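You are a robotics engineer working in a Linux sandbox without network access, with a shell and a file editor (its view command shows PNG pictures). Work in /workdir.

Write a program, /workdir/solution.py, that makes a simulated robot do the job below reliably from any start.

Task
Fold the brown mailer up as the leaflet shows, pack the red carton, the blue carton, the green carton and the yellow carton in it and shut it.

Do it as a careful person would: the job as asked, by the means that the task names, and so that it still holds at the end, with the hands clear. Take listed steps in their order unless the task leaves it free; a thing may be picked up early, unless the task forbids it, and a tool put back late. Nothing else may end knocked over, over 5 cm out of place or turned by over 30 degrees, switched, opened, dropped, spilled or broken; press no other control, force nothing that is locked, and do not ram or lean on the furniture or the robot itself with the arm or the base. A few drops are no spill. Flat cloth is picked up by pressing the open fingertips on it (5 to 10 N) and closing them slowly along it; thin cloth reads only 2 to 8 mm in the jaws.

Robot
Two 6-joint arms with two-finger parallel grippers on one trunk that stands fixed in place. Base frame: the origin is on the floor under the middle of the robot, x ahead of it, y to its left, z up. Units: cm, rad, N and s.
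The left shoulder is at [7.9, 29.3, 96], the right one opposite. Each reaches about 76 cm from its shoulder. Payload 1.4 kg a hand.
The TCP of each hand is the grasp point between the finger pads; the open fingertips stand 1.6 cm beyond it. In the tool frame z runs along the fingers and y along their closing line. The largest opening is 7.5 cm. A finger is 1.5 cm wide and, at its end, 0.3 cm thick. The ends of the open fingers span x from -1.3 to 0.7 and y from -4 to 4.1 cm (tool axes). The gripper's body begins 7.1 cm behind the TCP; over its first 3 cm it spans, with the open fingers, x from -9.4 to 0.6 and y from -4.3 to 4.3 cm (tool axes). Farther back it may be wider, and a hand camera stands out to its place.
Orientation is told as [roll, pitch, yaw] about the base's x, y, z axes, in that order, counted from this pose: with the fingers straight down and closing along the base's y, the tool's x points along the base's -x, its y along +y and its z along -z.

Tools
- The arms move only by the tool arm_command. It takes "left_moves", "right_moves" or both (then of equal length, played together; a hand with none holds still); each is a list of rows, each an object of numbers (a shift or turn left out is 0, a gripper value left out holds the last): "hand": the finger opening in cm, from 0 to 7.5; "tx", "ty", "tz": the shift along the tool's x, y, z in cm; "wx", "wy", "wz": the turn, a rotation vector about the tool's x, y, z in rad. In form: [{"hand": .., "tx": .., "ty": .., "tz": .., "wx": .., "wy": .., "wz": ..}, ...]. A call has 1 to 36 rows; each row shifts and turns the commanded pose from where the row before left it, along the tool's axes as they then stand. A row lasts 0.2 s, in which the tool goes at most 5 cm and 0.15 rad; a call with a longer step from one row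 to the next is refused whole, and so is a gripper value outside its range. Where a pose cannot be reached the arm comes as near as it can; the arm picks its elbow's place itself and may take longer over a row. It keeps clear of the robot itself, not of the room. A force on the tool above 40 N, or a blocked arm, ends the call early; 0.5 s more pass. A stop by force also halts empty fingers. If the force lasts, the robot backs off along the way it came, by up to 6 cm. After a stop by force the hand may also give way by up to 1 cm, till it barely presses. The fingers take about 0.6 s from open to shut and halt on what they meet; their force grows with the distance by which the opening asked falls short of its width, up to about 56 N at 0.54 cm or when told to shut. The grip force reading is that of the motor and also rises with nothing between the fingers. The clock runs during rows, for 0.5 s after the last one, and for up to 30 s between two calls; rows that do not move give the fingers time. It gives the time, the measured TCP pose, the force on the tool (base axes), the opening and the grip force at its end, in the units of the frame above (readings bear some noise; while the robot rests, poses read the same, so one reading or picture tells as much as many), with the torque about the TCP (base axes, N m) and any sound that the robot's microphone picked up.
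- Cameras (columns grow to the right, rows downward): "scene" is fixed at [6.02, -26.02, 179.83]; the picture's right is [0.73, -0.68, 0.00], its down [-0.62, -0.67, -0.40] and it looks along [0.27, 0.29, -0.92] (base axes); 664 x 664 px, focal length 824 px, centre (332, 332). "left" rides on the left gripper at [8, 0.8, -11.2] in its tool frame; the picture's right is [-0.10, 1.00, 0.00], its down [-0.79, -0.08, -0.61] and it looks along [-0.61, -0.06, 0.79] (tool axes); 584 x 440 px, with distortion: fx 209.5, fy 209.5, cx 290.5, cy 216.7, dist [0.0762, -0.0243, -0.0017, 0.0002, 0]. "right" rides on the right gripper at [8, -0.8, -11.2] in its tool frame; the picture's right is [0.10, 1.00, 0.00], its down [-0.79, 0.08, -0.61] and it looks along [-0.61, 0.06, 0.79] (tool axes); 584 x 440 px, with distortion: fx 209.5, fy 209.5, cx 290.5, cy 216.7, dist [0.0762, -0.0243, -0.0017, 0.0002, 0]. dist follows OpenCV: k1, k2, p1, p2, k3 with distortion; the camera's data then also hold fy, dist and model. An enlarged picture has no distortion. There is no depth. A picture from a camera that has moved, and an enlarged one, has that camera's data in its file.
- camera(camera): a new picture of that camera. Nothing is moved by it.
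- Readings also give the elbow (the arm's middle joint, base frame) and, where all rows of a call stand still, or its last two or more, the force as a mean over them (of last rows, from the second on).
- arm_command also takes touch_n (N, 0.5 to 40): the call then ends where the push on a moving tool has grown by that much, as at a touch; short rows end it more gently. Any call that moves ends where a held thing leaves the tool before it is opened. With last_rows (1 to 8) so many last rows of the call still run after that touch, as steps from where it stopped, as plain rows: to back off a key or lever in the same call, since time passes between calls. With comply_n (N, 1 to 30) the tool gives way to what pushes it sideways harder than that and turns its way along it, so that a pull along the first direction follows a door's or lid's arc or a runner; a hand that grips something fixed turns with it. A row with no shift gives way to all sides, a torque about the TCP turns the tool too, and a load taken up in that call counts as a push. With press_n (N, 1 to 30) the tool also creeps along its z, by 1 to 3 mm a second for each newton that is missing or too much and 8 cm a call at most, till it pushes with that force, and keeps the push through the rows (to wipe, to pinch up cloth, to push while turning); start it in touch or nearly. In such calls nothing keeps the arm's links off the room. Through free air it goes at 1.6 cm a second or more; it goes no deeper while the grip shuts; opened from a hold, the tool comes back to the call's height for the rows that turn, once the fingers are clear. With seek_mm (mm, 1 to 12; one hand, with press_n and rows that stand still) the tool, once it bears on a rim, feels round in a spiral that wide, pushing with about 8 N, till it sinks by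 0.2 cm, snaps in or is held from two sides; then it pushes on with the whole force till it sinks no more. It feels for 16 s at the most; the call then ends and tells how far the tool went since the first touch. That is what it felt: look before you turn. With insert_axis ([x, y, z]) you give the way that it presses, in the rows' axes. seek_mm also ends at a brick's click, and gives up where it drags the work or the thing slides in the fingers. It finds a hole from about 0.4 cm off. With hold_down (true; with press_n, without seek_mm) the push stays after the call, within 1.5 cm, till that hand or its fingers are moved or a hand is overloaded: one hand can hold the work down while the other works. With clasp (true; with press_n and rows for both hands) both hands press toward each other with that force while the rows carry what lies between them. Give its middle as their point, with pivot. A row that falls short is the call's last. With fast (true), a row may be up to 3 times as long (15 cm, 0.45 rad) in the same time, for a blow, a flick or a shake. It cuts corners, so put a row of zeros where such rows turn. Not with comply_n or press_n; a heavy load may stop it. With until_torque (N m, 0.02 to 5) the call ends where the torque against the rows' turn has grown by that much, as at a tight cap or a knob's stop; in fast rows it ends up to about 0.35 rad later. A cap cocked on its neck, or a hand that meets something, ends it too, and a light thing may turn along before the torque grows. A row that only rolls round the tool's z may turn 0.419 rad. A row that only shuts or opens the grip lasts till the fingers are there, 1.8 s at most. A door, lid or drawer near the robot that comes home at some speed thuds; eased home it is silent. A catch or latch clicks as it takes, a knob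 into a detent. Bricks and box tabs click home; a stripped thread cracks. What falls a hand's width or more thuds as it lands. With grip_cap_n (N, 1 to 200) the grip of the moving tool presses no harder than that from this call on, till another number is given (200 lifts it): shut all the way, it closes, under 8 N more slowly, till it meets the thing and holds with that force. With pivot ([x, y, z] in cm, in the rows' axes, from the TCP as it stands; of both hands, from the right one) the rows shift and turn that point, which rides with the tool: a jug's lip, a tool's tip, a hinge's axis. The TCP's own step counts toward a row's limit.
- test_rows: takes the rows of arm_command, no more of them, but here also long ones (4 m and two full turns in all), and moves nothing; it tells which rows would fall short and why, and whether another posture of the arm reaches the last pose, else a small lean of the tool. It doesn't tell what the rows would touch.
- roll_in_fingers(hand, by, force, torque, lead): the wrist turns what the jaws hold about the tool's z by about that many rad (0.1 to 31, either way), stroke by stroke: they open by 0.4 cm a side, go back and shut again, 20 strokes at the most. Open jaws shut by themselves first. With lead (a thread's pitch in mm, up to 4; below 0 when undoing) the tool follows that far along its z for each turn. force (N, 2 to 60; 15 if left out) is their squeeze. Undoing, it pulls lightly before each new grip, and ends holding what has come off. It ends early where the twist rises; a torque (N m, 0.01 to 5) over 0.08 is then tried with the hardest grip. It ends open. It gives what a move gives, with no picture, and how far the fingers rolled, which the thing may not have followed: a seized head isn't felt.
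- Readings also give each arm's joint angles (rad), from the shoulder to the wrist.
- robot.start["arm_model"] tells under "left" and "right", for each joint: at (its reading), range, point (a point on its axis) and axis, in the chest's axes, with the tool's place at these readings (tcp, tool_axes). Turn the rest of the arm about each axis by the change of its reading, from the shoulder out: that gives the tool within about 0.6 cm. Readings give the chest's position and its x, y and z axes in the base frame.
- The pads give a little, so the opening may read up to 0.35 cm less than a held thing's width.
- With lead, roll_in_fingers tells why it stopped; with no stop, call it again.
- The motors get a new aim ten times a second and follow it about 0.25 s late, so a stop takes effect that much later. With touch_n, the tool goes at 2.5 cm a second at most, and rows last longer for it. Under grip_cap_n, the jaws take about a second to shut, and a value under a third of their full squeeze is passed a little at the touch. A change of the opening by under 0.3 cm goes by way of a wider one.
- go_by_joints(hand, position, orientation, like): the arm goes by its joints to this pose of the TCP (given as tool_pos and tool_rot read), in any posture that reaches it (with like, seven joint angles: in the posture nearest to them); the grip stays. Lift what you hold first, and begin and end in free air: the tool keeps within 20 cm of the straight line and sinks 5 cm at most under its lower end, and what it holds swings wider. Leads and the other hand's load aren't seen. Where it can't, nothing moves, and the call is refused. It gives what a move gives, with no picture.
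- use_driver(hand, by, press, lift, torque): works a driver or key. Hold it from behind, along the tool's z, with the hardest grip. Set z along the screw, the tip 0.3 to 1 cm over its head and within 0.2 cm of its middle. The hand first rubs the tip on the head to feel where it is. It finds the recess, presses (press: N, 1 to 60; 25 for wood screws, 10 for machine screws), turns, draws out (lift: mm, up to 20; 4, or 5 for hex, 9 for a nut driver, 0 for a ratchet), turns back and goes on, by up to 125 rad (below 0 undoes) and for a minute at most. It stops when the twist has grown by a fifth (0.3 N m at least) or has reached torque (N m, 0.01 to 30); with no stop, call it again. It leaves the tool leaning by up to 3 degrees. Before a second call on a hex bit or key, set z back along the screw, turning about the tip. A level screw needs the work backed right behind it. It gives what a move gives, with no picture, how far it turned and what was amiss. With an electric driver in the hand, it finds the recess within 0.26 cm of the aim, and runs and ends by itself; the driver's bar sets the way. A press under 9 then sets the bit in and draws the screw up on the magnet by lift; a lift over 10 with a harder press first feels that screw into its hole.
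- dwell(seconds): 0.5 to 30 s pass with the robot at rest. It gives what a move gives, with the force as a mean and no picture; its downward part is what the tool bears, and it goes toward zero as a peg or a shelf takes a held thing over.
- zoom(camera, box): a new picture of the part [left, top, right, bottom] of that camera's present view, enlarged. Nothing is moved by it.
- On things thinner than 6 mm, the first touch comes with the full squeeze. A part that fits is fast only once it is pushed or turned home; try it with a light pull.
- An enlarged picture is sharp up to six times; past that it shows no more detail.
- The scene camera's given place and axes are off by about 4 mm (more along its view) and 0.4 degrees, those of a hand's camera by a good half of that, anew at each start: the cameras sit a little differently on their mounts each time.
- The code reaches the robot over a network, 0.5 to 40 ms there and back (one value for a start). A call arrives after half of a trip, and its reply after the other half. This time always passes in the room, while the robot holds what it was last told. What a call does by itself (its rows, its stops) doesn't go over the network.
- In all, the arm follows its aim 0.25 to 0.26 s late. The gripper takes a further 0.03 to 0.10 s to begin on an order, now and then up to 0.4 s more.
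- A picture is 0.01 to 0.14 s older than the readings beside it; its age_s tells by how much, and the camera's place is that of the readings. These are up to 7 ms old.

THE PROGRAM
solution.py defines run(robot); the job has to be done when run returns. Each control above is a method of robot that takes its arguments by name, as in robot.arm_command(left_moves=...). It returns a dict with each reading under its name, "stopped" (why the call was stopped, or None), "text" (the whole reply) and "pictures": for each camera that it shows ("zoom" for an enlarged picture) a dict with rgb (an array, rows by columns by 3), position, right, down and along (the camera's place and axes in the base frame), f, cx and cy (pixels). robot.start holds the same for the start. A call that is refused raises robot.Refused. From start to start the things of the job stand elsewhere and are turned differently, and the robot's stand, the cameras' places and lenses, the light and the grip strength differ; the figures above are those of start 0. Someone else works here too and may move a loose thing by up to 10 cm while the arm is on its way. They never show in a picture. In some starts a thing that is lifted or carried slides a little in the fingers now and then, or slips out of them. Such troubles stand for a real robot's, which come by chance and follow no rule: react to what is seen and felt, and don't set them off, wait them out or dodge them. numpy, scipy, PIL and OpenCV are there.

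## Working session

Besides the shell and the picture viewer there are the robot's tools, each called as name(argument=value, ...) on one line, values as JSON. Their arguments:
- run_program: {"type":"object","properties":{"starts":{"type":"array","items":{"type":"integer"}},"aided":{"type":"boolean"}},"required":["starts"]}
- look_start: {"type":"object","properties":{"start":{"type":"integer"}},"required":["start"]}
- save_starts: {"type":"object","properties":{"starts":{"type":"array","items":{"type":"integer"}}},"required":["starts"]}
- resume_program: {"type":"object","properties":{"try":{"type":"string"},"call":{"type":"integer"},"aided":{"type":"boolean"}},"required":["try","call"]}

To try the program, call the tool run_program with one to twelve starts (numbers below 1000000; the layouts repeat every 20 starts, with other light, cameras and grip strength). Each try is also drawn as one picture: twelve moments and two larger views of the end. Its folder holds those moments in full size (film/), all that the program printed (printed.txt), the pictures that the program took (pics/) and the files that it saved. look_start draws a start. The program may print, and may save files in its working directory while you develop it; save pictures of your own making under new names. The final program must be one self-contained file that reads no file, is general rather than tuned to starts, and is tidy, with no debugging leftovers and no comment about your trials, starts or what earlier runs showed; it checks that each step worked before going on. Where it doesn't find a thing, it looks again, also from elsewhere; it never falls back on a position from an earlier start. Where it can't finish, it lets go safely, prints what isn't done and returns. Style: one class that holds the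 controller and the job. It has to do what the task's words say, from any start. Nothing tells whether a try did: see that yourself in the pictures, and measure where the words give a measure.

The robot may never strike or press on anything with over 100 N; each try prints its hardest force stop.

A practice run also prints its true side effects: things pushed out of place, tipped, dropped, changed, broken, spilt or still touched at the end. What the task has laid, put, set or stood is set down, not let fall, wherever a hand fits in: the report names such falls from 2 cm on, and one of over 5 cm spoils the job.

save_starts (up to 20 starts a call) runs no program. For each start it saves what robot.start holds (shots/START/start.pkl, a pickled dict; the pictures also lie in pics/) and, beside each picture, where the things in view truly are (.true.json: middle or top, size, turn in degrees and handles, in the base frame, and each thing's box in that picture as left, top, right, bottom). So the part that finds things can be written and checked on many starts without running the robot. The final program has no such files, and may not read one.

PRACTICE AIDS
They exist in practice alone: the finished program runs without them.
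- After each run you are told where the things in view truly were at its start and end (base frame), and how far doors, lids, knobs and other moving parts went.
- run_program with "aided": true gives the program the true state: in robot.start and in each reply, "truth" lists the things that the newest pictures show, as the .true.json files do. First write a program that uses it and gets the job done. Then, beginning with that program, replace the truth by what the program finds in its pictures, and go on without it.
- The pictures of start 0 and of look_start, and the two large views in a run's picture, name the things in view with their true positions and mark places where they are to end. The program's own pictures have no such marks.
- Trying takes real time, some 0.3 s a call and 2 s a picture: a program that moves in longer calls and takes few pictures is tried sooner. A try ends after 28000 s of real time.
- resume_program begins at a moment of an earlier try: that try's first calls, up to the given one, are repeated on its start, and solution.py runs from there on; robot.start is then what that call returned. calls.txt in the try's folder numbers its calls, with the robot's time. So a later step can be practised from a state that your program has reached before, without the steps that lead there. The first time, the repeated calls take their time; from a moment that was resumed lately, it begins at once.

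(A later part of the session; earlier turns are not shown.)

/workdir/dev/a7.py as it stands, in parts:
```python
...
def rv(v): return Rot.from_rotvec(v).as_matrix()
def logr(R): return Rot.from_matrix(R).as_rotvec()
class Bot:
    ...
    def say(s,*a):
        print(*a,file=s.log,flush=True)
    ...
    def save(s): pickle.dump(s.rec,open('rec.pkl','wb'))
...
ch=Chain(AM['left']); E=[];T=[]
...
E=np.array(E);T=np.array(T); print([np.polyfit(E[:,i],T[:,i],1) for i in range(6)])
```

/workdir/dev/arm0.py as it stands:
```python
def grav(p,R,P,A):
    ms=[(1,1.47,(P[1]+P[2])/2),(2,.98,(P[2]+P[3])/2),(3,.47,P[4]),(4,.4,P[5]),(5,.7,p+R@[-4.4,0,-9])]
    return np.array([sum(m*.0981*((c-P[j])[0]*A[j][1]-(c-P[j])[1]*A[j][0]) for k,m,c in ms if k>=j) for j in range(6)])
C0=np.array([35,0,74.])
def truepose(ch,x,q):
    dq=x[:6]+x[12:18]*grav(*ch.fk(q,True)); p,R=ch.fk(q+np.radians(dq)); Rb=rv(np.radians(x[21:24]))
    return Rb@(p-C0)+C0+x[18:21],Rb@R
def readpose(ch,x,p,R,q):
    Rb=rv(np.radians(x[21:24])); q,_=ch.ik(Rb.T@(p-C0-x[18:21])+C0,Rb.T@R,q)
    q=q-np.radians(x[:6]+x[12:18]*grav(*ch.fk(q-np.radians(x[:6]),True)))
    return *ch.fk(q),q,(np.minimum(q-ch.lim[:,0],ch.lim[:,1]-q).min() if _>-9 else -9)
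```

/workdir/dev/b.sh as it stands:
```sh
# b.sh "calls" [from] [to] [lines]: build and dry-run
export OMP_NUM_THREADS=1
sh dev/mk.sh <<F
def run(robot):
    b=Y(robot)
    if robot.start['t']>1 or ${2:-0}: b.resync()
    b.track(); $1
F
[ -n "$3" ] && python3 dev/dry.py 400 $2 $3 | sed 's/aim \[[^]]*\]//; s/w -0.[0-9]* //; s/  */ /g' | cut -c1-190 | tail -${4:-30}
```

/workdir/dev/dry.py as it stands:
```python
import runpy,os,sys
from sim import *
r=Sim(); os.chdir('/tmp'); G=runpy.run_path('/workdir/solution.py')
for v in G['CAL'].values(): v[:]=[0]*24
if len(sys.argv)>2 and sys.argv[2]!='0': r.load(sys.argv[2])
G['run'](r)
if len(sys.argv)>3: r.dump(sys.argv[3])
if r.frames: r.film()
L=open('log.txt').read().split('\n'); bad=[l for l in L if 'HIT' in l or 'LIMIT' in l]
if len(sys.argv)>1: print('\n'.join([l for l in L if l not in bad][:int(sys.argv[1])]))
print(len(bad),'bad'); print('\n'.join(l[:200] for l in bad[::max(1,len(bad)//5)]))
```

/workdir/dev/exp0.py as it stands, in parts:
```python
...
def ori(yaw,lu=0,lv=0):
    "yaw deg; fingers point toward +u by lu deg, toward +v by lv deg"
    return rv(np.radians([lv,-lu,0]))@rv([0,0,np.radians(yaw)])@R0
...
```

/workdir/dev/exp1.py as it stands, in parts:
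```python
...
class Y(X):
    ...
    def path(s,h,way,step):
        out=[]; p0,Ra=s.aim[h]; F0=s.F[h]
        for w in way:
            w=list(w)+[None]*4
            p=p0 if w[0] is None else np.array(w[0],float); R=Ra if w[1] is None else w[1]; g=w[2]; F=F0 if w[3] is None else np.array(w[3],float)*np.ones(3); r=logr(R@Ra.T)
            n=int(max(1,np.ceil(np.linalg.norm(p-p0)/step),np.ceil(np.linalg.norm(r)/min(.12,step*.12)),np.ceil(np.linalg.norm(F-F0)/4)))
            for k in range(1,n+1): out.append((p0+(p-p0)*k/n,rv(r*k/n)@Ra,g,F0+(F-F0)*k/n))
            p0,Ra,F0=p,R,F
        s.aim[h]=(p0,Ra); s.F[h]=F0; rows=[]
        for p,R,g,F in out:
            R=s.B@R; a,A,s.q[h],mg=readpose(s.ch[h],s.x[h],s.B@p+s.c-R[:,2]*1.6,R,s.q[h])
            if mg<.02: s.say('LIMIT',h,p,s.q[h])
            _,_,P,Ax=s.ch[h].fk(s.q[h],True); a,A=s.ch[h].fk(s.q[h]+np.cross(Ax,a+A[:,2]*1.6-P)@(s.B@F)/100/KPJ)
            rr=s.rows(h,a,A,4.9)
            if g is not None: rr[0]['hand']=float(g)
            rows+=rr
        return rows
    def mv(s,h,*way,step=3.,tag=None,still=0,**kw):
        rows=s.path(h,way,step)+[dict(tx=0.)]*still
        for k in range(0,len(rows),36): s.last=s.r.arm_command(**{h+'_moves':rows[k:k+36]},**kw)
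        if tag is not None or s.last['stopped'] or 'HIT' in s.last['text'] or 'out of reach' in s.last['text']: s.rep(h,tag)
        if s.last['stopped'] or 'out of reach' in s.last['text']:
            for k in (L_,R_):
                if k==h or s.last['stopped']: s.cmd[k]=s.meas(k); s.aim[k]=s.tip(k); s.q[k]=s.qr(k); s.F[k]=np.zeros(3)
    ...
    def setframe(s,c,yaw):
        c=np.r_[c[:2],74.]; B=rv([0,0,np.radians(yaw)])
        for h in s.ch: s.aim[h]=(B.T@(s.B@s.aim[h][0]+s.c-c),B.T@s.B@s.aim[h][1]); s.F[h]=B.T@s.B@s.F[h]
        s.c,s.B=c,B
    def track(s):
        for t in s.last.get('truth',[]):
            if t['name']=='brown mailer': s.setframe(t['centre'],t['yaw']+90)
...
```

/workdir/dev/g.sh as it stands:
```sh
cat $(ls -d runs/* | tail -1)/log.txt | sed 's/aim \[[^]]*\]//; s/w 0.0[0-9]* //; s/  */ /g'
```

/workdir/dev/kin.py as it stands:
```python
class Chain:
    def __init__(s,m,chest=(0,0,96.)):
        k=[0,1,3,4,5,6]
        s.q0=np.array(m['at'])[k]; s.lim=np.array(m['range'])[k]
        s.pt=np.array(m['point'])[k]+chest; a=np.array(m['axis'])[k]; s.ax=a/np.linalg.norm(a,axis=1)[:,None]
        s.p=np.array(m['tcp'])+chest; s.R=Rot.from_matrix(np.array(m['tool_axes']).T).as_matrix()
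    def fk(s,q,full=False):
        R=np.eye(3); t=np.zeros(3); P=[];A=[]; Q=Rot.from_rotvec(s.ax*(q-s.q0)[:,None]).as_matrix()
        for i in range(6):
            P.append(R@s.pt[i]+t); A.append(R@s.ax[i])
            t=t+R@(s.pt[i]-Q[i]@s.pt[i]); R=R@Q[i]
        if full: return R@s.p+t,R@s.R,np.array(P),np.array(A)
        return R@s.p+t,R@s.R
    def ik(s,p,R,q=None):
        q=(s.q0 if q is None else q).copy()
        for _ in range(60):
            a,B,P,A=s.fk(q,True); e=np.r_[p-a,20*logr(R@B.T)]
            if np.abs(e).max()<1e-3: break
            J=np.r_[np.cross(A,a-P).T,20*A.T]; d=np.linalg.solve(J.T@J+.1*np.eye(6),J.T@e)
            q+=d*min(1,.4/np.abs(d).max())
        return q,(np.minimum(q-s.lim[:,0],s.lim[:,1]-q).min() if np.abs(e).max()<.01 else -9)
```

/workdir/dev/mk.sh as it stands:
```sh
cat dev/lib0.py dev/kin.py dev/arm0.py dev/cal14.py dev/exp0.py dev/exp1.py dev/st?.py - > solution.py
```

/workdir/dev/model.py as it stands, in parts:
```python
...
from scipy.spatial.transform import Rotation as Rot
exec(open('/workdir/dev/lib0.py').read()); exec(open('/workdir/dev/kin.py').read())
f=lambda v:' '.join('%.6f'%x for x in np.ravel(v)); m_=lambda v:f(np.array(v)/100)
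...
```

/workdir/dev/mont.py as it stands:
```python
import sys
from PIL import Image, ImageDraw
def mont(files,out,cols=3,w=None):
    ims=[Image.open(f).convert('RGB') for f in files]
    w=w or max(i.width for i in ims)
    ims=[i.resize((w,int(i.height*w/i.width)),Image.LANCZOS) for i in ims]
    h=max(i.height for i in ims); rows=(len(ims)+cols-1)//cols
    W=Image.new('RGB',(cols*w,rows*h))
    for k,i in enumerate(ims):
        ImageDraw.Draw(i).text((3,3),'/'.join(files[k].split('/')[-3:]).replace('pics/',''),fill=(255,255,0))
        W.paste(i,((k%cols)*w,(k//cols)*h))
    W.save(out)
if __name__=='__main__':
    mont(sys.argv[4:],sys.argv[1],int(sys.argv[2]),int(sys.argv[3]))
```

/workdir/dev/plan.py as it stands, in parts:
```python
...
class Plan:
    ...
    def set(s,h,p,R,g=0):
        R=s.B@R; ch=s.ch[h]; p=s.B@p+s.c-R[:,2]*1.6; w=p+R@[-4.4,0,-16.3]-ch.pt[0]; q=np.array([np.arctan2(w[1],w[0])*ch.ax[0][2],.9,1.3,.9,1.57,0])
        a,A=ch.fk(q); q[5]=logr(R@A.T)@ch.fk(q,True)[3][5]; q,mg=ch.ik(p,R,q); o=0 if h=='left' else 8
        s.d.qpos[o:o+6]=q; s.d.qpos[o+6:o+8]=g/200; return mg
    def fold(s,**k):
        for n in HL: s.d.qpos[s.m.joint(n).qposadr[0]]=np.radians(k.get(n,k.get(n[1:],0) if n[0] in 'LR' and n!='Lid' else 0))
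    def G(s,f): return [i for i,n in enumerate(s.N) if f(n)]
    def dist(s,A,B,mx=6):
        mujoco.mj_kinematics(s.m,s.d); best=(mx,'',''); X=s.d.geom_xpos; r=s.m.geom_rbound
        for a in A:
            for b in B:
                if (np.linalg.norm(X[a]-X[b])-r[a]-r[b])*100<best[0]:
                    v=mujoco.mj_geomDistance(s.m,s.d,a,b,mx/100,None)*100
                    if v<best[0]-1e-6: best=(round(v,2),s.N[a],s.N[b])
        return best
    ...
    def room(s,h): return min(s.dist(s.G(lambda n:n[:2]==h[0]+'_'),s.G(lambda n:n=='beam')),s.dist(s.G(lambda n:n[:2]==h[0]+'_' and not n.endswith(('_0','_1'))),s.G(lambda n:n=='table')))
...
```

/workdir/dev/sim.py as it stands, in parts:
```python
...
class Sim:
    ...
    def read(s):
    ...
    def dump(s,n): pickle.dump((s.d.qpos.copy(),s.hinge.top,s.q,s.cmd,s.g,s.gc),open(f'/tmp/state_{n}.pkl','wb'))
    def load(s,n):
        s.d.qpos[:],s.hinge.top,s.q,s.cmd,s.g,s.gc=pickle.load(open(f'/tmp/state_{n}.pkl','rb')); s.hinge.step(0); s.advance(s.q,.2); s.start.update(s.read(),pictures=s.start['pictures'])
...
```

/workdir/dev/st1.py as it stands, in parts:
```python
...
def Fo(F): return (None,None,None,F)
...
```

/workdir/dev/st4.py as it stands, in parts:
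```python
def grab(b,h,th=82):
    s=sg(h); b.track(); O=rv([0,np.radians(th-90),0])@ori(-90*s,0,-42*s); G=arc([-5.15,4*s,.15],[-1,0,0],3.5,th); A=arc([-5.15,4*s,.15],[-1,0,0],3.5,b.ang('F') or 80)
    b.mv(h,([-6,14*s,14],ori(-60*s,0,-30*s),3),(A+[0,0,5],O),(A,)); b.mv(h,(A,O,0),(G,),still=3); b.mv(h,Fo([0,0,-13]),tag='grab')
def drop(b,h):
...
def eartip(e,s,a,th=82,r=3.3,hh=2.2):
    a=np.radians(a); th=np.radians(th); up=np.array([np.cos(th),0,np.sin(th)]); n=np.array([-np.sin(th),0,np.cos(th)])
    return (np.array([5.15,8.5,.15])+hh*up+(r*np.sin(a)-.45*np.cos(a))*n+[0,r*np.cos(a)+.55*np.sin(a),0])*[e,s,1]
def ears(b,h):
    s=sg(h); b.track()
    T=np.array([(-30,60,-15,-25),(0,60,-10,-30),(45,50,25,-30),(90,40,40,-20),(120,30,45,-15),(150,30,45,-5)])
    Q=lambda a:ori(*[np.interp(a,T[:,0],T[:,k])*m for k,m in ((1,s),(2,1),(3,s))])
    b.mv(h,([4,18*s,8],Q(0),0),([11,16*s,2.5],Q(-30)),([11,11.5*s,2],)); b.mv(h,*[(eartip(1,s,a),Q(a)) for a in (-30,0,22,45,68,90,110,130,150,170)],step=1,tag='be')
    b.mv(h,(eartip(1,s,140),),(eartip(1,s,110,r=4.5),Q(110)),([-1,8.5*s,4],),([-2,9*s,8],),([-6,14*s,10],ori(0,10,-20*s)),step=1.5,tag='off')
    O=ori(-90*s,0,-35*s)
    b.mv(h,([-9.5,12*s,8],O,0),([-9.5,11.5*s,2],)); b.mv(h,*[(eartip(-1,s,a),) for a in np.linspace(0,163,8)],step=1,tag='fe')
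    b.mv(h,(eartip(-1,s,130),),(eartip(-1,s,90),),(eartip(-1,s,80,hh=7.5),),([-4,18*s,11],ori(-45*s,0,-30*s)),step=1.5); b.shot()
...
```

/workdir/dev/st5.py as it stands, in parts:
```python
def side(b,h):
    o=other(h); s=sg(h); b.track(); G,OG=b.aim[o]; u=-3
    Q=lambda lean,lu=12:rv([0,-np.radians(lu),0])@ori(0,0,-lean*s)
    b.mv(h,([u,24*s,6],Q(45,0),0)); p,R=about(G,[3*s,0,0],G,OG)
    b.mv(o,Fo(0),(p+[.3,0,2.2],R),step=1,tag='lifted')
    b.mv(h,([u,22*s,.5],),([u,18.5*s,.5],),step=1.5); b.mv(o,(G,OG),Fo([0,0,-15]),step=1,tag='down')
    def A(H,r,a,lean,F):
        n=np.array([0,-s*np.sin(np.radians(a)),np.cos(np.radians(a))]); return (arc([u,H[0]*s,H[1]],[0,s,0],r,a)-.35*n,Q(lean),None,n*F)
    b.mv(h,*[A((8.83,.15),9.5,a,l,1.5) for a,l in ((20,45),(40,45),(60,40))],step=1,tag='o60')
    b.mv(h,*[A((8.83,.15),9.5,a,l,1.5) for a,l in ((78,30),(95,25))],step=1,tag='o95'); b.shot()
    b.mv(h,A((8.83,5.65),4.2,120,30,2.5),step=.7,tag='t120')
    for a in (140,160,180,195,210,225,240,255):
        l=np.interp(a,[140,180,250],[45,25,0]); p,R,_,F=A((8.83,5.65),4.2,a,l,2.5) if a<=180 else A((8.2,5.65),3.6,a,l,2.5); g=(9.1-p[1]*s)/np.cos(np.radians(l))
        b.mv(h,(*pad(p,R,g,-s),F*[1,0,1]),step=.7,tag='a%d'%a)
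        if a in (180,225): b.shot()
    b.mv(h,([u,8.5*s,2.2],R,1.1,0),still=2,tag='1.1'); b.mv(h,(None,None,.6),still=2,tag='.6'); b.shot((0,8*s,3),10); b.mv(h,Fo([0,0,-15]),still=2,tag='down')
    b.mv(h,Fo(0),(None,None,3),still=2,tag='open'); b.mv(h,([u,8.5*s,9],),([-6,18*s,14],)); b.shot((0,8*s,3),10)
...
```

```bash
cd /workdir; python3 - <<'E'
s=open('dev/kin.py').read()
s+='''    def near(s,p,R,q):
        "tip exactly, orientation as near as the limits allow"
        lo=s.lim[:,0]+[.05,.05,.3,.12,.12,.12]; hi=s.lim[:,1]-[.05,.05,.05,.12,.12,.12]; q=np.clip(q,lo,hi); p=p+R[:,2]*1.6
        for _ in range(60):
            a,B,P,A=s.fk(q,True); a=a+B[:,2]*1.6; e=np.r_[p-a,2*logr(R@B.T)]; J=np.r_[np.cross(A,a-P).T,2*A.T]; free=np.ones(6)
            for k in range(3):
                d=np.linalg.solve((J*free).T@(J*free)+.02*np.eye(6),(J*free).T@e); out=((q<=lo)&(d<0))|((q>=hi)&(d>0))
                if not out.any(): break
                free[out]=0
            q=np.clip(q+d*min(1,.3/(np.abs(d).max()+1e-12)),lo,hi)
            if np.abs(d).max()<1e-4: break
        return q,np.linalg.norm(e[3:])/2
'''
open('dev/kin.py','w').write(s)
s=open('dev/arm0.py').read()
s=s.replace("q,_=ch.ik(Rb.T","q,_=ch.near(Rb.T").replace("(np.minimum(q-ch.lim[:,0],ch.lim[:,1]-q).min() if _>-9 else -9)","(1 if _<.06 else -_)")
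open('dev/arm0.py','w').write(s)
s=open('dev/exp1.py').read()
s=s.replace("s.say('LIMIT',h,p,s.q[h])","s.say('LIMIT',h,p,round(mg*57))")
open('dev/exp1.py','w').write(s)
s=open('dev/st4.py').read()
s=s.replace("b.mv(h,(A,O,0),(G,),still=3); b.mv","b.mv(h,(A,O,0),(G,),still=3); b.track(); b.setframe([36.5,0],0); b.mv(h,(G,O),step=1); b.mv")
s=s.replace("([11,16*s,2.5],Q(-30)),([11,11.5*s,2],)","([9.5,15.5*s,2.5],Q(-30)),([9.5,11.5*s,2],)")
open('dev/st4.py','w').write(s)
import pickle,numpy as np,sys
sys.path.insert(0,'dev')
from sim import *
r=Sim(); r.load(3)
for n,v in dict(B=78,Lbe=-6,Rbe=-16,Lfe=-9,Rfe=-9).items():
    i=r.hn.index(n); r.d.qpos[r.hq[i]]=np.radians(v); r.hinge.top[1][i]=np.radians(v); r.hinge.top[0][i]=np.radians(abs(v)/.58+12)
r.dump(3)
E
sh dev/b.sh "stage4(b); stage5(b)" 3 5 45
```

```text
grab 16.0 l at [-5.55 4.08 3.55] F [ 1.4 -2. 11.2] w 0.23 box[36.6 0. 0.1] 0/0 F=81 B=75 Lfe=-9 Lbe=-6 Rfe=-9 Rbe=-16
fe 36.3 r at [-4.18 -5.49 2.5 ] F [ 6.7 1.6 -2.2] box[35.1 2. 0.2] 0/0 F=84 B=75 Lfe=-9 Lbe=-6 Rfe=8 Rbe=-9 Rw=17
 pic box[34.9 2.1 0.2] 0/0 F=85 B=75 Lfe=-8 Lbe=-6 Rfe=8 Rbe=-9 Rw=17
grab 50.4 r at [-5.52 -4.03 3.58] F [ 1.9 2.5 11.1] w 0.23 box[36.6 0. 0.2] 0/0 F=81 B=75 Lfe=-9 Lbe=-6 Rfe=8 Rbe=-9 Rw=17
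fe 71.7 l at [-3.73 5.7 2.46] F [ 6.9 -0.5 -1.8] box[35.7 -1.7 0.2] 0/0 F=83 B=75 T=-2 Lfe=132 Lbe=-2 Lw=19 Rfe=8 Rbe=-9 Rw=17
 pic box[35.4 -1.8 0.2] 0/0 F=83 B=75 T=-2 Lfe=70 Lbe=-2 Lw=19 Rfe=8 Rbe=-9 Rw=17
lifted 79.0 r at [-4.27 -2.25 5.72] F [ 1.8 2.5 -4. ] w 0.23 box[36.4 0.5 2.9] 2/14 F=68 B=73 Lid=-1 T=-2 Lfe=70 Lbe=-2 Lw=19 Rfe=8 Rbe=-9 Ro=2 Rt=1 Rw=17
down 82.8 r at [-5.42 -4.21 2.28] F [ 1. -1.1 8.9] w 0.24 box[35.4 -2.1 0.2] -1/0 F=84 B=76 T=-2 Lfe=70 Lbe=-2 Lo=1 Lt=8 Li=7 Lw=19 Rfe=8 Rbe=-9 Rw=17
o60 85.5 l at [-3.02 13.42 8.54] F [ 0.2 1.3 -4.5] box[35.4 -2.2 0.2] 0/0 F=83 B=75 T=-2 Lfe=70 Lbe=-2 Lt=26 Lw=19 Rfe=8 Rbe=-9 Rw=17
o95 87.2 l at [-2.9 7.76 10. ] F [-5.4 4.4 0.4] box[35.3 -2.2 0.2] 0/0 F=84 B=75 T=-2 Lfe=70 Lbe=-2 Lt=26 Lw=19 Rfe=8 Rbe=-9 Rw=17
 pic box[35.3 -2.2 0.2] 0/0 F=84 B=75 T=-2 Lfe=70 Lbe=-2 Lt=26 Lw=19 Rfe=8 Rbe=-9 Rw=17
t120 88.1 l at [-2.95 6.7 9.72] F [-0.2 -0.9 4.1] box[35.2 -2.2 0.2] 0/0 F=84 B=75 T=-2 Lfe=70 Lbe=-2 Lt=26 Lw=19 Rfe=8 Rbe=-9 Rw=17
a140 89.4 l at [-2.69 7.85 6.63] F [ 0. -1.3 4.3] w 4.61 box[35.2 -2.3 0.2] 0/0 F=84 B=75 T=-2 Lfe=70 Lbe=-2 Lt=26 Lw=19 Rfe=8 Rbe=-9 Rw=17
a160 90.5 l at [-2.91 7.47 5.58] F [-0.9 1.9 -3.4] w 5.0 box[35.3 -2.4 0.2] -1/0 F=84 B=75 T=-2 Lfe=70 Lbe=-2 Lt=26 Lw=19 Rfe=8 Rbe=-9 Rw=17
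a180 91.6 l at [-2.97 7.23 4.76] F [-5. 4.5 1.6] w 4.93 box[35.3 -2.4 0.2] -1/0 F=84 B=75 T=-2 Lfe=70 Lbe=-2 Lt=26 Lw=19 Rfe=8 Rbe=-9 Rw=17
 pic box[35.3 -2.4 0.2] -1/0 F=84 B=75 T=-2 Lfe=70 Lbe=-2 Lt=26 Lw=19 Rfe=8 Rbe=-9 Rw=17
a195 92.5 l at [-3. 7.17 4.11] F [-4.8 4.8 1.5] w 4.74 box[35.3 -2.4 0.2] -1/0 F=84 B=75 T=-2 Lfe=70 Lbe=-2 Lt=26 Lw=19 Rfe=8 Rbe=-9 Rw=17
a210 93.4 l at [-3.03 7.21 3.52] F [-4.7 5.1 1.5] w 4.33 box[35.3 -2.4 0.2] -1/0 F=84 B=75 T=-2 Lfe=70 Lbe=-2 Lt=26 Lw=19 Rfe=8 Rbe=-9 Rw=17
a225 94.3 l at [-3.04 7.35 3.01] F [-4.5 5.4 1.4] w 3.74 box[35.4 -2.4 0.2] -1/0 F=84 B=75 T=-2 Lfe=71 Lbe=-2 Lt=26 Lw=19 Rfe=8 Rbe=-9 Rw=17
 pic box[35.4 -2.4 0.2] -1/0 F=84 B=75 T=-2 Lfe=71 Lbe=-2 Lt=26 Lw=19 Rfe=8 Rbe=-9 Rw=17
a240 95.2 l at [-3.04 7.6 2.59] F [-4.4 5.7 1.4] w 3.01 box[35.4 -2.5 0.2] -1/0 F=84 B=75 T=-2 Lfe=74 Lbe=-2 Lt=26 Lw=19 Rfe=8 Rbe=-9 Rw=17
a255 95.9 l at [-3.02 7.97 2.26] F [-4.3 5.9 1.4] w 2.17 box[35.4 -2.5 0.2] -1/0 F=84 B=75 T=-2 Lfe=75 Lbe=-2 Lt=26 Lw=19 Rfe=8 Rbe=-9 Rw=17
1.1 97.0 l at [-3.12 8.41 2.17] F [ 4.3 -5.3 -1.6] w 1.1 box[35.4 -2.5 0.2] -1/0 F=84 B=75 T=-2 Lfe=76 Lbe=-2 Lt=26 Lw=19 Rfe=8 Rbe=-9 Rw=17
.6 98.1 l at [-3. 8.19 2.19] F [ 3.5 -4.8 -1.5] w 0.61 box[35.4 -2.5 0.2] -1/0 F=84 B=75 T=-2 Lfe=83 Lbe=-2 Lt=26 Lw=19 Rfe=8 Rbe=-9 Rw=17
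 pic box[35.4 -2.5 0.2] -1/0 F=84 B=75 T=-2 Lfe=83 Lbe=-2 Lt=26 Lw=19 Rfe=8 Rbe=-9 Rw=17
down 99.8 l at [-3.23 8.28 1.74] F [ 0.8 -2.3 2.7] w 0.62 box[35.3 -2.4 0.2] -1/0 F=84 B=75 T=-2 Lfe=83 Lbe=-2 Lt=26 Lw=19 Rfe=8 Rbe=-9 Rw=17
open 101.7 l at [-3.12 8.31 2.06] F [-1.7 -0.1 -3.5] w 3.0 box[35.3 -2.4 0.2] -1/0 F=84 B=75 T=-2 Lfe=70 Lbe=-2 Lt=26 Lw=19 Rfe=8 Rbe=-9 Rw=17
 pic box[35.3 -2.4 0.2] -1/0 F=84 B=75 T=-2 Lfe=70 Lbe=-2 Lt=26 Lw=19 Rfe=8 Rbe=-9 Rw=17

5 bad
None 7.8 l at [-0.69 16.83 8.22] F [-1.1 0.5 -2.6] ["sound HIT [('l_rail', 'p_Lw_0')]"] box[41.1 0.1 0.2] 6/0 F=72 B=75 Lfe=-9 Lbe=-6 Rfe=-9 Rbe=-16
be 24.8 r at [ 6.29 -6.55 3.62] F [ 1.9 -9.8 6.3] ["sound HIT [('l_rail', 'p_T_0'), ('p_Rw_0', 'r_rail'), ('p_Lid_0', 'r_rail'), ('p_Lid_0', 'r_stalk'), ('p_Rw_0', '
off 28.5 r at [ -5.85 -14.01 9.98] F [-7.2 -0.1 0.1] ["sound HIT [('l_rail', 'p_T_0'), ('p_Lid_0', 'r_rail'), ('p_Rw_0', 'r_rail'), ('p_Rw_0', 'r_stalk')]"] box[34.8 
be 60.2 l at [6.25 6.68 3.6 ] F [ 0.8 11.1 8.7] ["sound HIT [('p_T_0', 'r_rail'), ('l_rail', 'p_Lw_0'), ('l_rail', 'p_Lid_0'), ('l_stalk', 'p_Lid_0')]"] box[35.8 -0.8 0
off 63.9 l at [-5.86 14.01 9.98] F [-7.2 0.2 0.1] ["sound HIT [('l_rail', 'p_Lid_0'), ('l_stalk', 'p_Lid_0'), ('l_rail', 'p_Lw_0'), ('p_T_0', 'r_rail')]"] box[35.8 -1.3 
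```

```bash
cd /workdir/dev; export OMP_NUM_THREADS=1; cat > /tmp/p1.py <<'E'
import sys; sys.path.insert(0,'/workdir/dev')
from plan import *
from scipy.ndimage import maximum_filter
P=Plan((36.5,0)); h='left'; s=1
P.set('right',[-5.6,-4,3.5],ori(90,0,42),.3)
def tip(a,th,r=3.5,hh=1.8):
    a=np.radians(a); th=np.radians(th); up=np.array([np.cos(th),0,np.sin(th)]); n=np.array([-np.sin(th),0,np.cos(th)])
    return np.array([5.15,8.5,.15])+hh*up+(r*np.sin(a)-.55*np.cos(a))*n+[0,r*np.cos(a)+.55*np.sin(a),0]
A=(-30,0,30,60,90,115,140); Y=range(-120,61,20); U=(-10,0,10,20,30,40); V=(-15,-25,-35,-45,-55)
C=np.full((len(A),len(Y),len(U),len(V)),-5.)
GL=P.G(lambda n:n[:2]=='l_'); GB=P.G(lambda n:n[:2]=='p_' and n.split('_')[1] not in('Lbe','base','Lo')); GE=P.G(lambda n:n[:5]=='p_Lbe')
for i,a in enumerate(A):
  P.fold(F=85,B=78,fe=0,Lbe=a,Rbe=-15)
  for (j,yaw),(k,lu),(l,lv) in itertools.product(enumerate(Y),enumerate(U),enumerate(V)):
    if P.set(h,tip(a,78),ori(yaw,lu,lv))<.1: continue
    C[i,j,k,l]=min(P.dist(GL,GB,2.5)[0],P.room(h)[0],3+2*min(0,P.dist(GL,GE,1)[0]))
np.save('/tmp/C.npy',C)
m=C.min(0); o=np.dstack(np.unravel_index(np.argsort(-m.ravel())[:6],m.shape))[0]
for j,k,l in o: print('const',Y[j],U[k],V[l],C[:,j,k,l])
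for j in range(len(Y)):
  print(Y[j],[(round(C[i,j].max(),1),U[C[i,j].argmax()//5],V[C[i,j].argmax()%5]) for i in range(len(A))])
E
time python3 /tmp/p1.py | sed 's/np.float64//g'
```

```text
const 60 40 -15 [1.07 0.94 0.   1.56 0.   0.   0.28]
const -100 30 -25 [0.2  0.   0.48 0.4  1.57 1.09 1.16]
const -100 30 -35 [0.   0.86 0.46 0.92 1.58 0.83 0.  ]
const -100 20 -45 [0.   0.   0.   0.   2.5  2.06 0.  ]
const -100 20 -55 [0.   0.   0.9  0.   1.65 1.63 0.  ]
const 20 20 -55 [0.82 0.   2.28 2.5  2.5  1.61 0.  ]
-120 [((1.2), 30, -35), ((0.7), 20, -25), ((1.4), 0, -55), ((2.4), 0, -55), ((2.5), 10, -55), ((2.5), 10, -55), ((2.0), 20, -25)]
-100 [((1.4), 40, -45), ((1.1), 40, -15), ((1.1), 10, -55), ((1.8), 10, -45), ((2.5), 20, -45), ((2.4), 20, -25), ((2.2), 20, -15)]
-80 [((0.4), 40, -35), ((1.3), 40, -15), ((1.1), 20, -35), ((1.8), 20, -45), ((2.2), 20, -35), ((2.3), 20, -35), ((2.1), 20, -45)]
-60 [((0.3), 0, -55), ((1.3), 40, -35), ((1.3), 40, -35), ((0.9), 30, -15), ((1.9), 30, -35), ((1.8), 30, -25), ((2.0), 30, -15)]
-40 [((1.0), -10, -55), ((1.8), 0, -55), ((1.4), -10, -55), ((1.7), 40, -25), ((1.6), 30, -35), ((1.4), 40, -15), ((1.3), 40, -35)]
-20 [((1.0), -10, -55), ((2.2), -10, -55), ((2.4), -10, -55), ((2.2), 40, -25), ((2.5), 40, -25), ((2.5), 40, -15), ((1.8), 40, -25)]
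0 [((1.2), -10, -45), ((2.2), -10, -45), ((2.5), 0, -55), ((2.5), 10, -55), ((2.5), 40, -15), ((2.2), 40, -15), ((1.0), 40, -45)]
20 [((1.3), -10, -15), ((2.0), 0, -45), ((2.5), 10, -45), ((2.5), 20, -45), ((2.5), 20, -55), ((2.4), 40, -45), ((1.2), 30, -55)]
40 [((1.3), -10, -15), ((1.8), -10, -35), ((2.1), 30, -45), ((2.5), 30, -35), ((2.5), 20, -45), ((1.9), 30, -35), ((1.4), 30, -45)]
60 [((1.4), 0, -35), ((1.4), -10, -35), ((2.0), 10, -35), ((2.5), 20, -25), ((2.2), 20, -15), ((1.5), 30, -15), ((1.6), 30, -15)]
real	0m4.183s
user	0m4.035s
sys	0m0.086s
```

```bash
cd /workdir; python3 - <<'E'
s=open('dev/st4.py').read()
i=s.index("    T=np.array"); j=s.index("    O=ori(-90*s,0,-35*s)")
s=s[:i]+'''    Q=lambda a:rv([0,0,s*np.radians(np.interp(a,[-30,20,120],[-8,10,55]))])@ori(0,0,-47*s); E=lambda a,r=3.4:eartip(1,s,a,72,r,2.4)
    b.mv(h,([2,18*s,7],Q(-30),0),([10,15*s,2.5],),([10,11*s,1.5],)); b.mv(h,*[(E(a),Q(a)) for a in (-30,0,22,45,68,90,110,130,148)],step=1,tag='be')
    b.mv(h,(E(110),Q(110)),(E(65),Q(80)),([0,14*s,6],Q(0)),step=1.5,tag='off')
'''+s[j:]
s=s.replace("Fo([0,0,-13])","Fo([0,0,-18])")
open('dev/st4.py','w').write(s)
E
sh dev/b.sh "stage4(b); stage5(b)" 3 5 45 | grep -v pic
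```

```text
grab 16.2 l at [-5.56 4.14 3.5 ] F [ 0.9 -2.1 16.4] w 0.23 box[36.6 0.1 0.1] 0/0 F=81 B=75 Lfe=-9 Lbe=-6 Rfe=-9 Rbe=-16
be 23.6 r at [ 3.56 -6.06 2.94] F [-4.3 -4.3 4.7] box[36. 1.1 0.1] 0/0 F=83 B=65 Lfe=-9 Lbe=-6 Rfe=-9 Rbe=129
off 25.9 r at [ 0.1 -14.01 5.93] F [-7. 2.8 1.9] box[35.4 1.2 0.1] 0/0 F=84 B=75 Lfe=-9 Lbe=-6 Rfe=-9 Rbe=68
fe 33.9 r at [-4.18 -5.49 2.5 ] F [ 6.7 1.6 -2.2] box[34.1 1.9 0.1] 0/0 F=87 B=75 Lfe=-9 Lbe=-6 Rfe=8 Rbe=68
grab 48.4 r at [-5.6 -4.09 3.54] F [-1.4 0.5 16.9] w 0.24 box[36.5 -0. 0.2] 0/0 F=81 B=75 Lfe=-8 Lbe=-6 Rfe=8 Rbe=68
be 55.8 l at [3.58 6.04 2.96] F [-4.3 4.3 4.7] box[36.4 -0.9 0.2] 0/0 F=82 B=67 Lfe=-9 Lbe=127 Rfe=7 Rbe=68
off 58.1 l at [ 0.09 14.01 5.93] F [-6.9 -2.7 1.9] box[36.1 -1. 0.2] 0/0 F=82 B=75 Lfe=-9 Lbe=67 Rfe=8 Rbe=68
fe 66.1 l at [-3.68 5.64 2.5 ] F [ 6.9 -0.6 -1.6] box[35.9 -1.7 0.2] 0/0 F=82 B=75 Lfe=136 Lbe=67 Rfe=8 Rbe=68
lifted 73.6 r at [-4.37 -2.23 5.7 ] F [ 1.7 2.5 -4. ] w 0.23 box[36.4 0.6 3. ] 2/15 F=67 B=73 Lfe=72 Lbe=67 Rfe=7 Rbe=68 Ro=3 Rt=1
down 77.4 r at [-5.76 -4.25 2.17] F [ 1.2 -0.5 7.6] w 0.24 box[35.1 -2. 0.2] -1/0 F=85 B=75 Lfe=72 Lbe=67 Lo=7 Lt=4 Li=4 Rfe=8 Rbe=68
o60 80.1 l at [-3.11 13.7 8.3 ] F [-0. 2.2 -4.7] box[35.4 -2.3 0.2] -1/0 F=84 B=73 Lfe=83 Lbe=76 Lo=54 Lt=4 Li=4 Rfe=8 Rbe=68
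o95 81.8 l at [-3.03 8.1 9.81] F [-5.2 5.2 0.8] box[35.4 -2.4 0.2] -1/0 F=84 B=73 Lfe=89 Lbe=89 Lo=89 Lt=4 Li=3 Rfe=8 Rbe=68
t120 82.7 l at [-3.08 7.25 9.38] F [-0.4 1.9 3.9] box[35.5 -2.4 0.2] -1/0 F=84 B=74 Lfe=90 Lbe=90 Lo=90 Lt=11 Li=9 Rfe=8 Rbe=68
a140 84.0 l at [-2.75 7.92 6.66] F [-0. 1.6 5.6] w 4.61 box[35.5 -2.5 0.2] -1/0 F=84 B=74 Lfe=90 Lbe=91 Lo=90 Lt=33 Li=8 Rfe=8 Rbe=68
a160 85.1 l at [-2.94 7.24 5.81] F [-0. 1.6 -1.3] w 5.01 box[35.5 -2.5 0.2] -1/0 F=84 B=75 Lfe=89 Lbe=90 Lo=88 Lt=61 Li=8 Rfe=8 Rbe=68
a180 86.2 l at [-3.01 6.87 5.04] F [-5.1 4.4 5. ] w 4.94 box[35.5 -2.5 0.2] -1/0 F=83 B=76 Lfe=89 Lbe=88 Lo=87 Lt=80 Li=12 Rfe=8 Rbe=68
a195 87.1 l at [-3.04 6.66 4.41] F [-5.1 4.2 4.7] w 4.75 box[35.6 -2.5 0.2] -1/0 F=83 B=77 Lfe=89 Lbe=88 Lo=86 Lt=82 Li=23 Rfe=8 Rbe=68
a210 88.0 l at [-3. 6.5 3.83] F [-4.9 3.9 4. ] w 4.33 box[35.6 -2.5 0.2] -1/0 F=83 B=78 Lfe=89 Lbe=88 Lo=86 Lt=82 Li=35 Rfe=8 Rbe=68
a225 88.9 l at [-2.96 6.7 3.24] F [-4.7 3.9 3.7] w 3.75 box[35.6 -2.5 0.2] -1/0 F=83 B=79 Lfe=89 Lbe=88 Lo=87 Lt=83 Li=48 Rfe=8 Rbe=68
a240 89.8 l at [-2.94 7.02 2.76] F [-4.5 4.1 3.3] w 3.02 box[35.6 -2.5 0.2] -1/0 F=83 B=80 Lfe=89 Lbe=88 Lo=87 Lt=83 Li=62 Rfe=8 Rbe=68
a255 90.5 l at [-2.94 7.42 2.39] F [-4.3 4.6 2.9] w 2.19 box[35.6 -2.4 0.2] -1/0 F=83 B=80 Lfe=89 Lbe=89 Lo=88 Lt=83 Li=77 Rfe=8 Rbe=68
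1.1 91.6 l at [-2.99 7.94 2.25] F [ 2.9 -5.4 -0.5] w 1.12 box[35.6 -2.4 0.2] -1/0 F=83 B=80 Lfe=89 Lbe=89 Lo=89 Lt=82 Li=94 Rfe=8 Rbe=68
.6 92.7 l at [-3.18 8.13 2.24] F [ 1.8 -4.1 0. ] w 0.88 box[35.5 -2.3 0.2] -1/0 F=83 B=81 Lfe=89 Lbe=89 Lo=89 Lt=80 Li=99 Rfe=8 Rbe=68
down 94.4 l at [-3.34 8.19 1.98] F [ 0.7 -3.1 8.9] w 0.87 box[35.4 -2.2 0.1] 0/0 F=84 B=81 Lfe=89 Lbe=89 Lo=89 Lt=87 Li=93 Rfe=8 Rbe=68
open 96.3 l at [-3.2 7.98 2.15] F [-1.3 -1.2 -2. ] w 3.01 box[35.4 -2.2 0.2] -1/0 F=84 B=81 Lfe=89 Lbe=89 Lo=88 Lt=74 Li=86 Rfe=8 Rbe=68

1 bad
None 7.8 l at [-0.69 16.83 8.22] F [-1.1 0.5 -2.6] ["sound HIT [('l_rail', 'p_Lw_0')]"] box[41.1 0.1 0.2] 6/0 F=72 B=75 Lfe=-9 Lbe=-6 Rfe=-9 Rbe=-16
```

resume_program(try="024_start14", call=64, aided=true)

```text
start 14: the program crashed; ended at 175 s after 14 calls; force stops 0; side effects: mailer front is still touched; picture: runs/025_start14/film.png
truly, at the start (base frame, cm): brown mailer middle [33.5, 0.3, 74.1], turned -83.0 degrees; red carton middle [50.5, 20.3, 75.0], turned -134.0 degrees; brown mailer inside top [33.9, 0.3, 74.3], turned -83.0 degrees; blue carton middle [49.8, -21.6, 75.0], turned 89.0 degrees; green carton middle [58.0, 20.4, 75.0], turned 83.0 degrees; yellow carton middle [55.6, -16.1, 75.0], turned -110.0 degrees; brown mailer right inner wall middle [35.6, -17.3, 74.1], turned to -0.0 degrees (shut 90.0, open 0.0); brown mailer left inner wall middle [31.3, 17.8, 74.1], turned to -0.0 degrees (shut 90.0, open 0.0); brown mailer right wall top middle [35.3, -14.3, 74.1], turned to -0.0 degrees (shut 90.0, open 0.0); brown mailer right front ear middle [27.1, -11.3, 74.1], turned to -0.0 degrees (shut 90.0, open 0.0); brown mailer left wall top middle [31.7, 14.8, 74.1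], turned to -0.0 degrees (shut 90.0, open 0.0); brown mailer right outer wall middle [34.9, -11.3, 74.1], turned to -0.0 degrees (shut 90.0, open 0.0)
truly, at the end (base frame, cm): brown mailer middle [37.3, -0.1, 74.2], turned -89.0 degrees; red carton middle [50.9, 20.4, 75.0], turned -131.0 degrees; brown mailer inside top [37.7, -0.1, 74.3], turned -89.0 degrees; blue carton middle [50.5, -21.6, 75.0], turned 76.0 degrees; green carton middle [58.0, 20.4, 75.0], turned 83.0 degrees; yellow carton middle [55.6, -16.1, 75.0], turned -110.0 degrees; brown mailer front wall middle [31.7, -0.1, 76.8], turned to 79.9 degrees (shut 90.0, open 0.0); brown mailer left front ear middle [31.2, 10.5, 76.7], turned to -9.0 degrees (shut 90.0, open 0.0); brown mailer left outer wall middle [37.1, 11.5, 74.2], turned to 0.2 degrees (shut 90.0, open 0.0); brown mailer left wall top middle [37.1, 14.6, 74.2], turned to -0.5 degrees (shut 90.0, open 0.0); brown mailer right inner wall middle [37.5, -17.8, 74.2], turned to 0.5 degrees (shut 90.0, open 0.0); brown mailer back wall middle [43.4, 0.0, 76.7], turned to 68.5 degrees (shut 90.0, open 0.0); brown mailer right wall top middle [37.5, -14.8, 74.2], turned to -0.4 degrees (shut 90.0, open 0.0); brown mailer right front ear middle [34.0, -8.9, 77.1], turned to 83.1 degrees (shut 90.0, open 0.0); brown mailer left back ear middle [43.5, 10.7, 76.5], turned to -6.5 degrees (shut 90.0, open 0.0); brown mailer left inner wall middle [37.1, 17.6, 74.2], turned to 0.5 degrees (shut 90.0, open 0.0)
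truly, parts that move: brown mailer right inner wall turns from 90 (shut) to 0 (open) degrees: -0 at the start, -0 to 0.8 on the way, 0.5 at the end; brown mailer left inner wall turns from 90 (shut) to 0 (open) degrees: -0 at the start, -0 to 1.3 on the way, 0.5 at the end; brown mailer right wall top turns from 90 (shut) to 0 (open) degrees: -0 at the start, -0.6 to -0 on the way, -0.4 at the end; brown mailer right front ear turns from 90 (shut) to 0 (open) degrees: -0 at the start, -19.9 to 163.3 on the way, 83.1 at the end; brown mailer left wall top turns from 90 (shut) to 0 (open) degrees: -0 at the start, -0.6 to 1.2 on the way, -0.5 at the end; brown mailer right outer wall turns from 90 (shut) to 0 (open) degrees: -0 at the start, -0.8 to 2.6 on the way, 0 at the end; brown mailer right back ear turns from 90 (shut) to 0 (open) degrees: 0 at the start, -34.6 to 138.2 on the way, 69.1 at the end; brown mailer back wall turns from 90 (shut) to 0 (open) degrees: -0 at the start, -2.3 to 153.4 on the way, 68.5 at the end
Traceback (most recent call last):
  File "solution.py", line 309, in run
    b.track(); stage4(b); stage5(b)
               ~~~~~~^^^
  File "solution.py", line 287, in stage4
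    grab(b,L_); ears(b,R_); drop(b,L_); grab(b,R_); ears(b,L_)
                ~~~~^^^^^^
  File "solution.py", line 284, in ears
    b.mv(h,(eartip(-1,s,130),),(eartip(-1,s,90),),(eartip(-1,s,80,hh=7.5),),([-4,18*s,11],ori(-45*s,0,-30*s)),step=1.5); b.shot()
                                                                                                                         ~~~~~~^^
  File "solution.py", line 134, in shot
    def shot(s,p=(3,0,3),rad=22): s.say('   pic',s.tr(s.zoom(s.B@p+s.c,rad)))
                                                      ~~~~~~^^^^^^^^^^^^^^^
  File "solution.py", line 36, in zoom
    c=s.r.start['pictures']['scene']; d=np.array(P)-c['position']; z=d@c['along']
      ~~~~~~~~~~~~~~~~~~~~~^^^^^^^^^
KeyError: 'scene'
```

```bash
cd /workdir; sh dev/g.sh | grep -v "^ pic" | cut -c1-200; python3 dev/mont.py dev/m.png 4 400 $(ls $(ls -d runs/* | tail -1)/pics/*.png | grep -v /000_ | tail -8)
```

```text
grab 153.8 l at [-5.68 4.66 3.13] F [-0.4 -5.7 14.6] w 0.25 box[37.2 -0.3 0.2] 0/0 F=79 Lfe=-9 B=72 Lbe=-6 B~66 Rfe=-9
be 161.3 r at [ 3.49 -5.9 3.07] F [-2.8 -1. 2.5] box[37.2 -0.2 0.2] 0/0 Rbe=138 F=79 Lfe=-9 B=69 Rfe=-9 B~69
off 163.6 r at [ 0.88 -14.05 5.88] F [-3. 1.2 1.7] box[37.2 -0.2 0.2] 0/0 F=79 Lfe=-9 Rbe=69 Rfe=-9
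fe 171.8 r at [-4.18 -5.65 2.39] F [ 2.8 0.6 -2.5] box[37.3 -0.1 0.2] 1/0 Rfe=163 F=79 Lfe=-9 Rbe=69 B=68
```

```bash
cd /workdir; python3 - <<'E'
s=open('dev/lib0.py').read()
s=s.replace("c=s.r.start['pictures']['scene'];","c=dict(position=[6.02,-26.02,179.83],right=[.73,-.68,0],down=[-.62,-.67,-.4],along=[.27,.29,-.92],f=824,cx=332,cy=332);")
open('dev/lib0.py','w').write(s)
E
sed -i 's/Fo(\[0,0,-18\])/Fo([0,0,-12])/' dev/st4.py; sed -i 's/b.mv(o,(G,OG),Fo(\[0,0,-15\])/b.mv(o,(G,OG),Fo([0,0,-12])/' dev/st5.py; sh dev/b.sh "stage4(b); stage5(b)"
```

```text
(no output)
```

resume_program(try="024_start14", call=64, aided=true)

```text
start 14: the program ran to its end; ended at 238 s after 53 calls; force stops 0; side effects: mailer front is still touched; picture: runs/026_start14/film.png
truly, at the start (base frame, cm): brown mailer middle [33.5, 0.3, 74.1], turned -83.0 degrees; red carton middle [50.5, 20.3, 75.0], turned -134.0 degrees; brown mailer inside top [33.9, 0.3, 74.3], turned -83.0 degrees; blue carton middle [49.8, -21.6, 75.0], turned 89.0 degrees; green carton middle [58.0, 20.4, 75.0], turned 83.0 degrees; yellow carton middle [55.6, -16.1, 75.0], turned -110.0 degrees; brown mailer right inner wall middle [35.6, -17.3, 74.1], turned to -0.0 degrees (shut 90.0, open 0.0); brown mailer left inner wall middle [31.3, 17.8, 74.1], turned to -0.0 degrees (shut 90.0, open 0.0); brown mailer right wall top middle [35.3, -14.3, 74.1], turned to -0.0 degrees (shut 90.0, open 0.0); brown mailer right front ear middle [27.1, -11.3, 74.1], turned to -0.0 degrees (shut 90.0, open 0.0); brown mailer left wall top middle [31.7, 14.8, 74.1], turned to -0.0 degrees (shut 90.0, open 0.0); brown mailer right outer wall middle [34.9, -11.3, 74.1], turned to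 -0.0 degrees (shut 90.0, open 0.0)
truly, at the end (base frame, cm): brown mailer middle [36.8, -0.3, 74.2], turned -91.0 degrees; red carton middle [50.9, 20.4, 75.0], turned -131.0 degrees; brown mailer inside top [37.2, -0.3, 74.4], turned -91.0 degrees; blue carton middle [50.5, -21.6, 75.0], turned 76.0 degrees; green carton middle [58.0, 20.4, 75.0], turned 83.0 degrees; yellow carton middle [55.6, -16.1, 75.0], turned -110.0 degrees; brown mailer right front ear middle [33.3, -9.1, 77.1], turned to 81.9 degrees (shut 90.0, open 0.0); brown mailer front wall middle [31.2, -0.2, 76.9], turned to 80.8 degrees (shut 90.0, open 0.0); brown mailer right outer wall middle [36.6, -11.9, 74.2], turned to 0.8 degrees (shut 90.0, open 0.0); brown mailer right back ear middle [40.9, -9.7, 77.4], turned to 70.0 degrees (shut 90.0, open 0.0); brown mailer right wall top middle [36.5, -15.0, 74.2], turned to -0.3 degrees (shut 90.0, open 0.0); brown mailer back wall middle [43.1, -0.5, 76.8], turned to 66.9 degrees (shut 90.0, open 0.0); brown mailer left wall top middle [37.1, 11.9, 79.0], turned to 34.1 degrees (shut 90.0, open 0.0); brown mailer left inner wall middle [37.0, 9.6, 80.6], turned to 65.1 degrees (shut 90.0, open 0.0); brown mailer left front ear middle [33.6, 8.5, 77.3], turned to 82.7 degrees (shut 90.0, open 0.0); brown mailer right inner wall middle [36.5, -18.0, 74.2], turned to 0.4 degrees (shut 90.0, open 0.0)
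truly, parts that move: brown mailer right inner wall turns from 90 (shut) to 0 (open) degrees: -0 at the start, -0 to 0.5 on the way, 0.4 at the end; brown mailer left inner wall turns from 90 (shut) to 0 (open) degrees: -0 at the start, -0 to 115.4 on the way, 65.1 at the end; brown mailer right wall top turns from 90 (shut) to 0 (open) degrees: -0 at the start, -0.4 to -0 on the way, -0.3 at the end; brown mailer right front ear turns from 90 (shut) to 0 (open) degrees: -0 at the start, -0 to 82 on the way, 81.9 at the end; brown mailer left wall top turns from 90 (shut) to 0 (open) degrees: -0 at the start, -0.6 to 68.4 on the way, 34.1 at the end; brown mailer right outer wall turns from 90 (shut) to 0 (open) degrees: -0 at the start, -0 to 1.4 on the way, 0.8 at the end; brown mailer left outer wall turns from 90 (shut) to 0 (open) degrees: -0 at the start, -0.3 to 92.5 on the way, 89 at the end; brown mailer left back ear turns from 90 (shut) to 0 (open) degrees: -6.5 at the start, -6.5 to 140.1 on the way, 89 at the end
```

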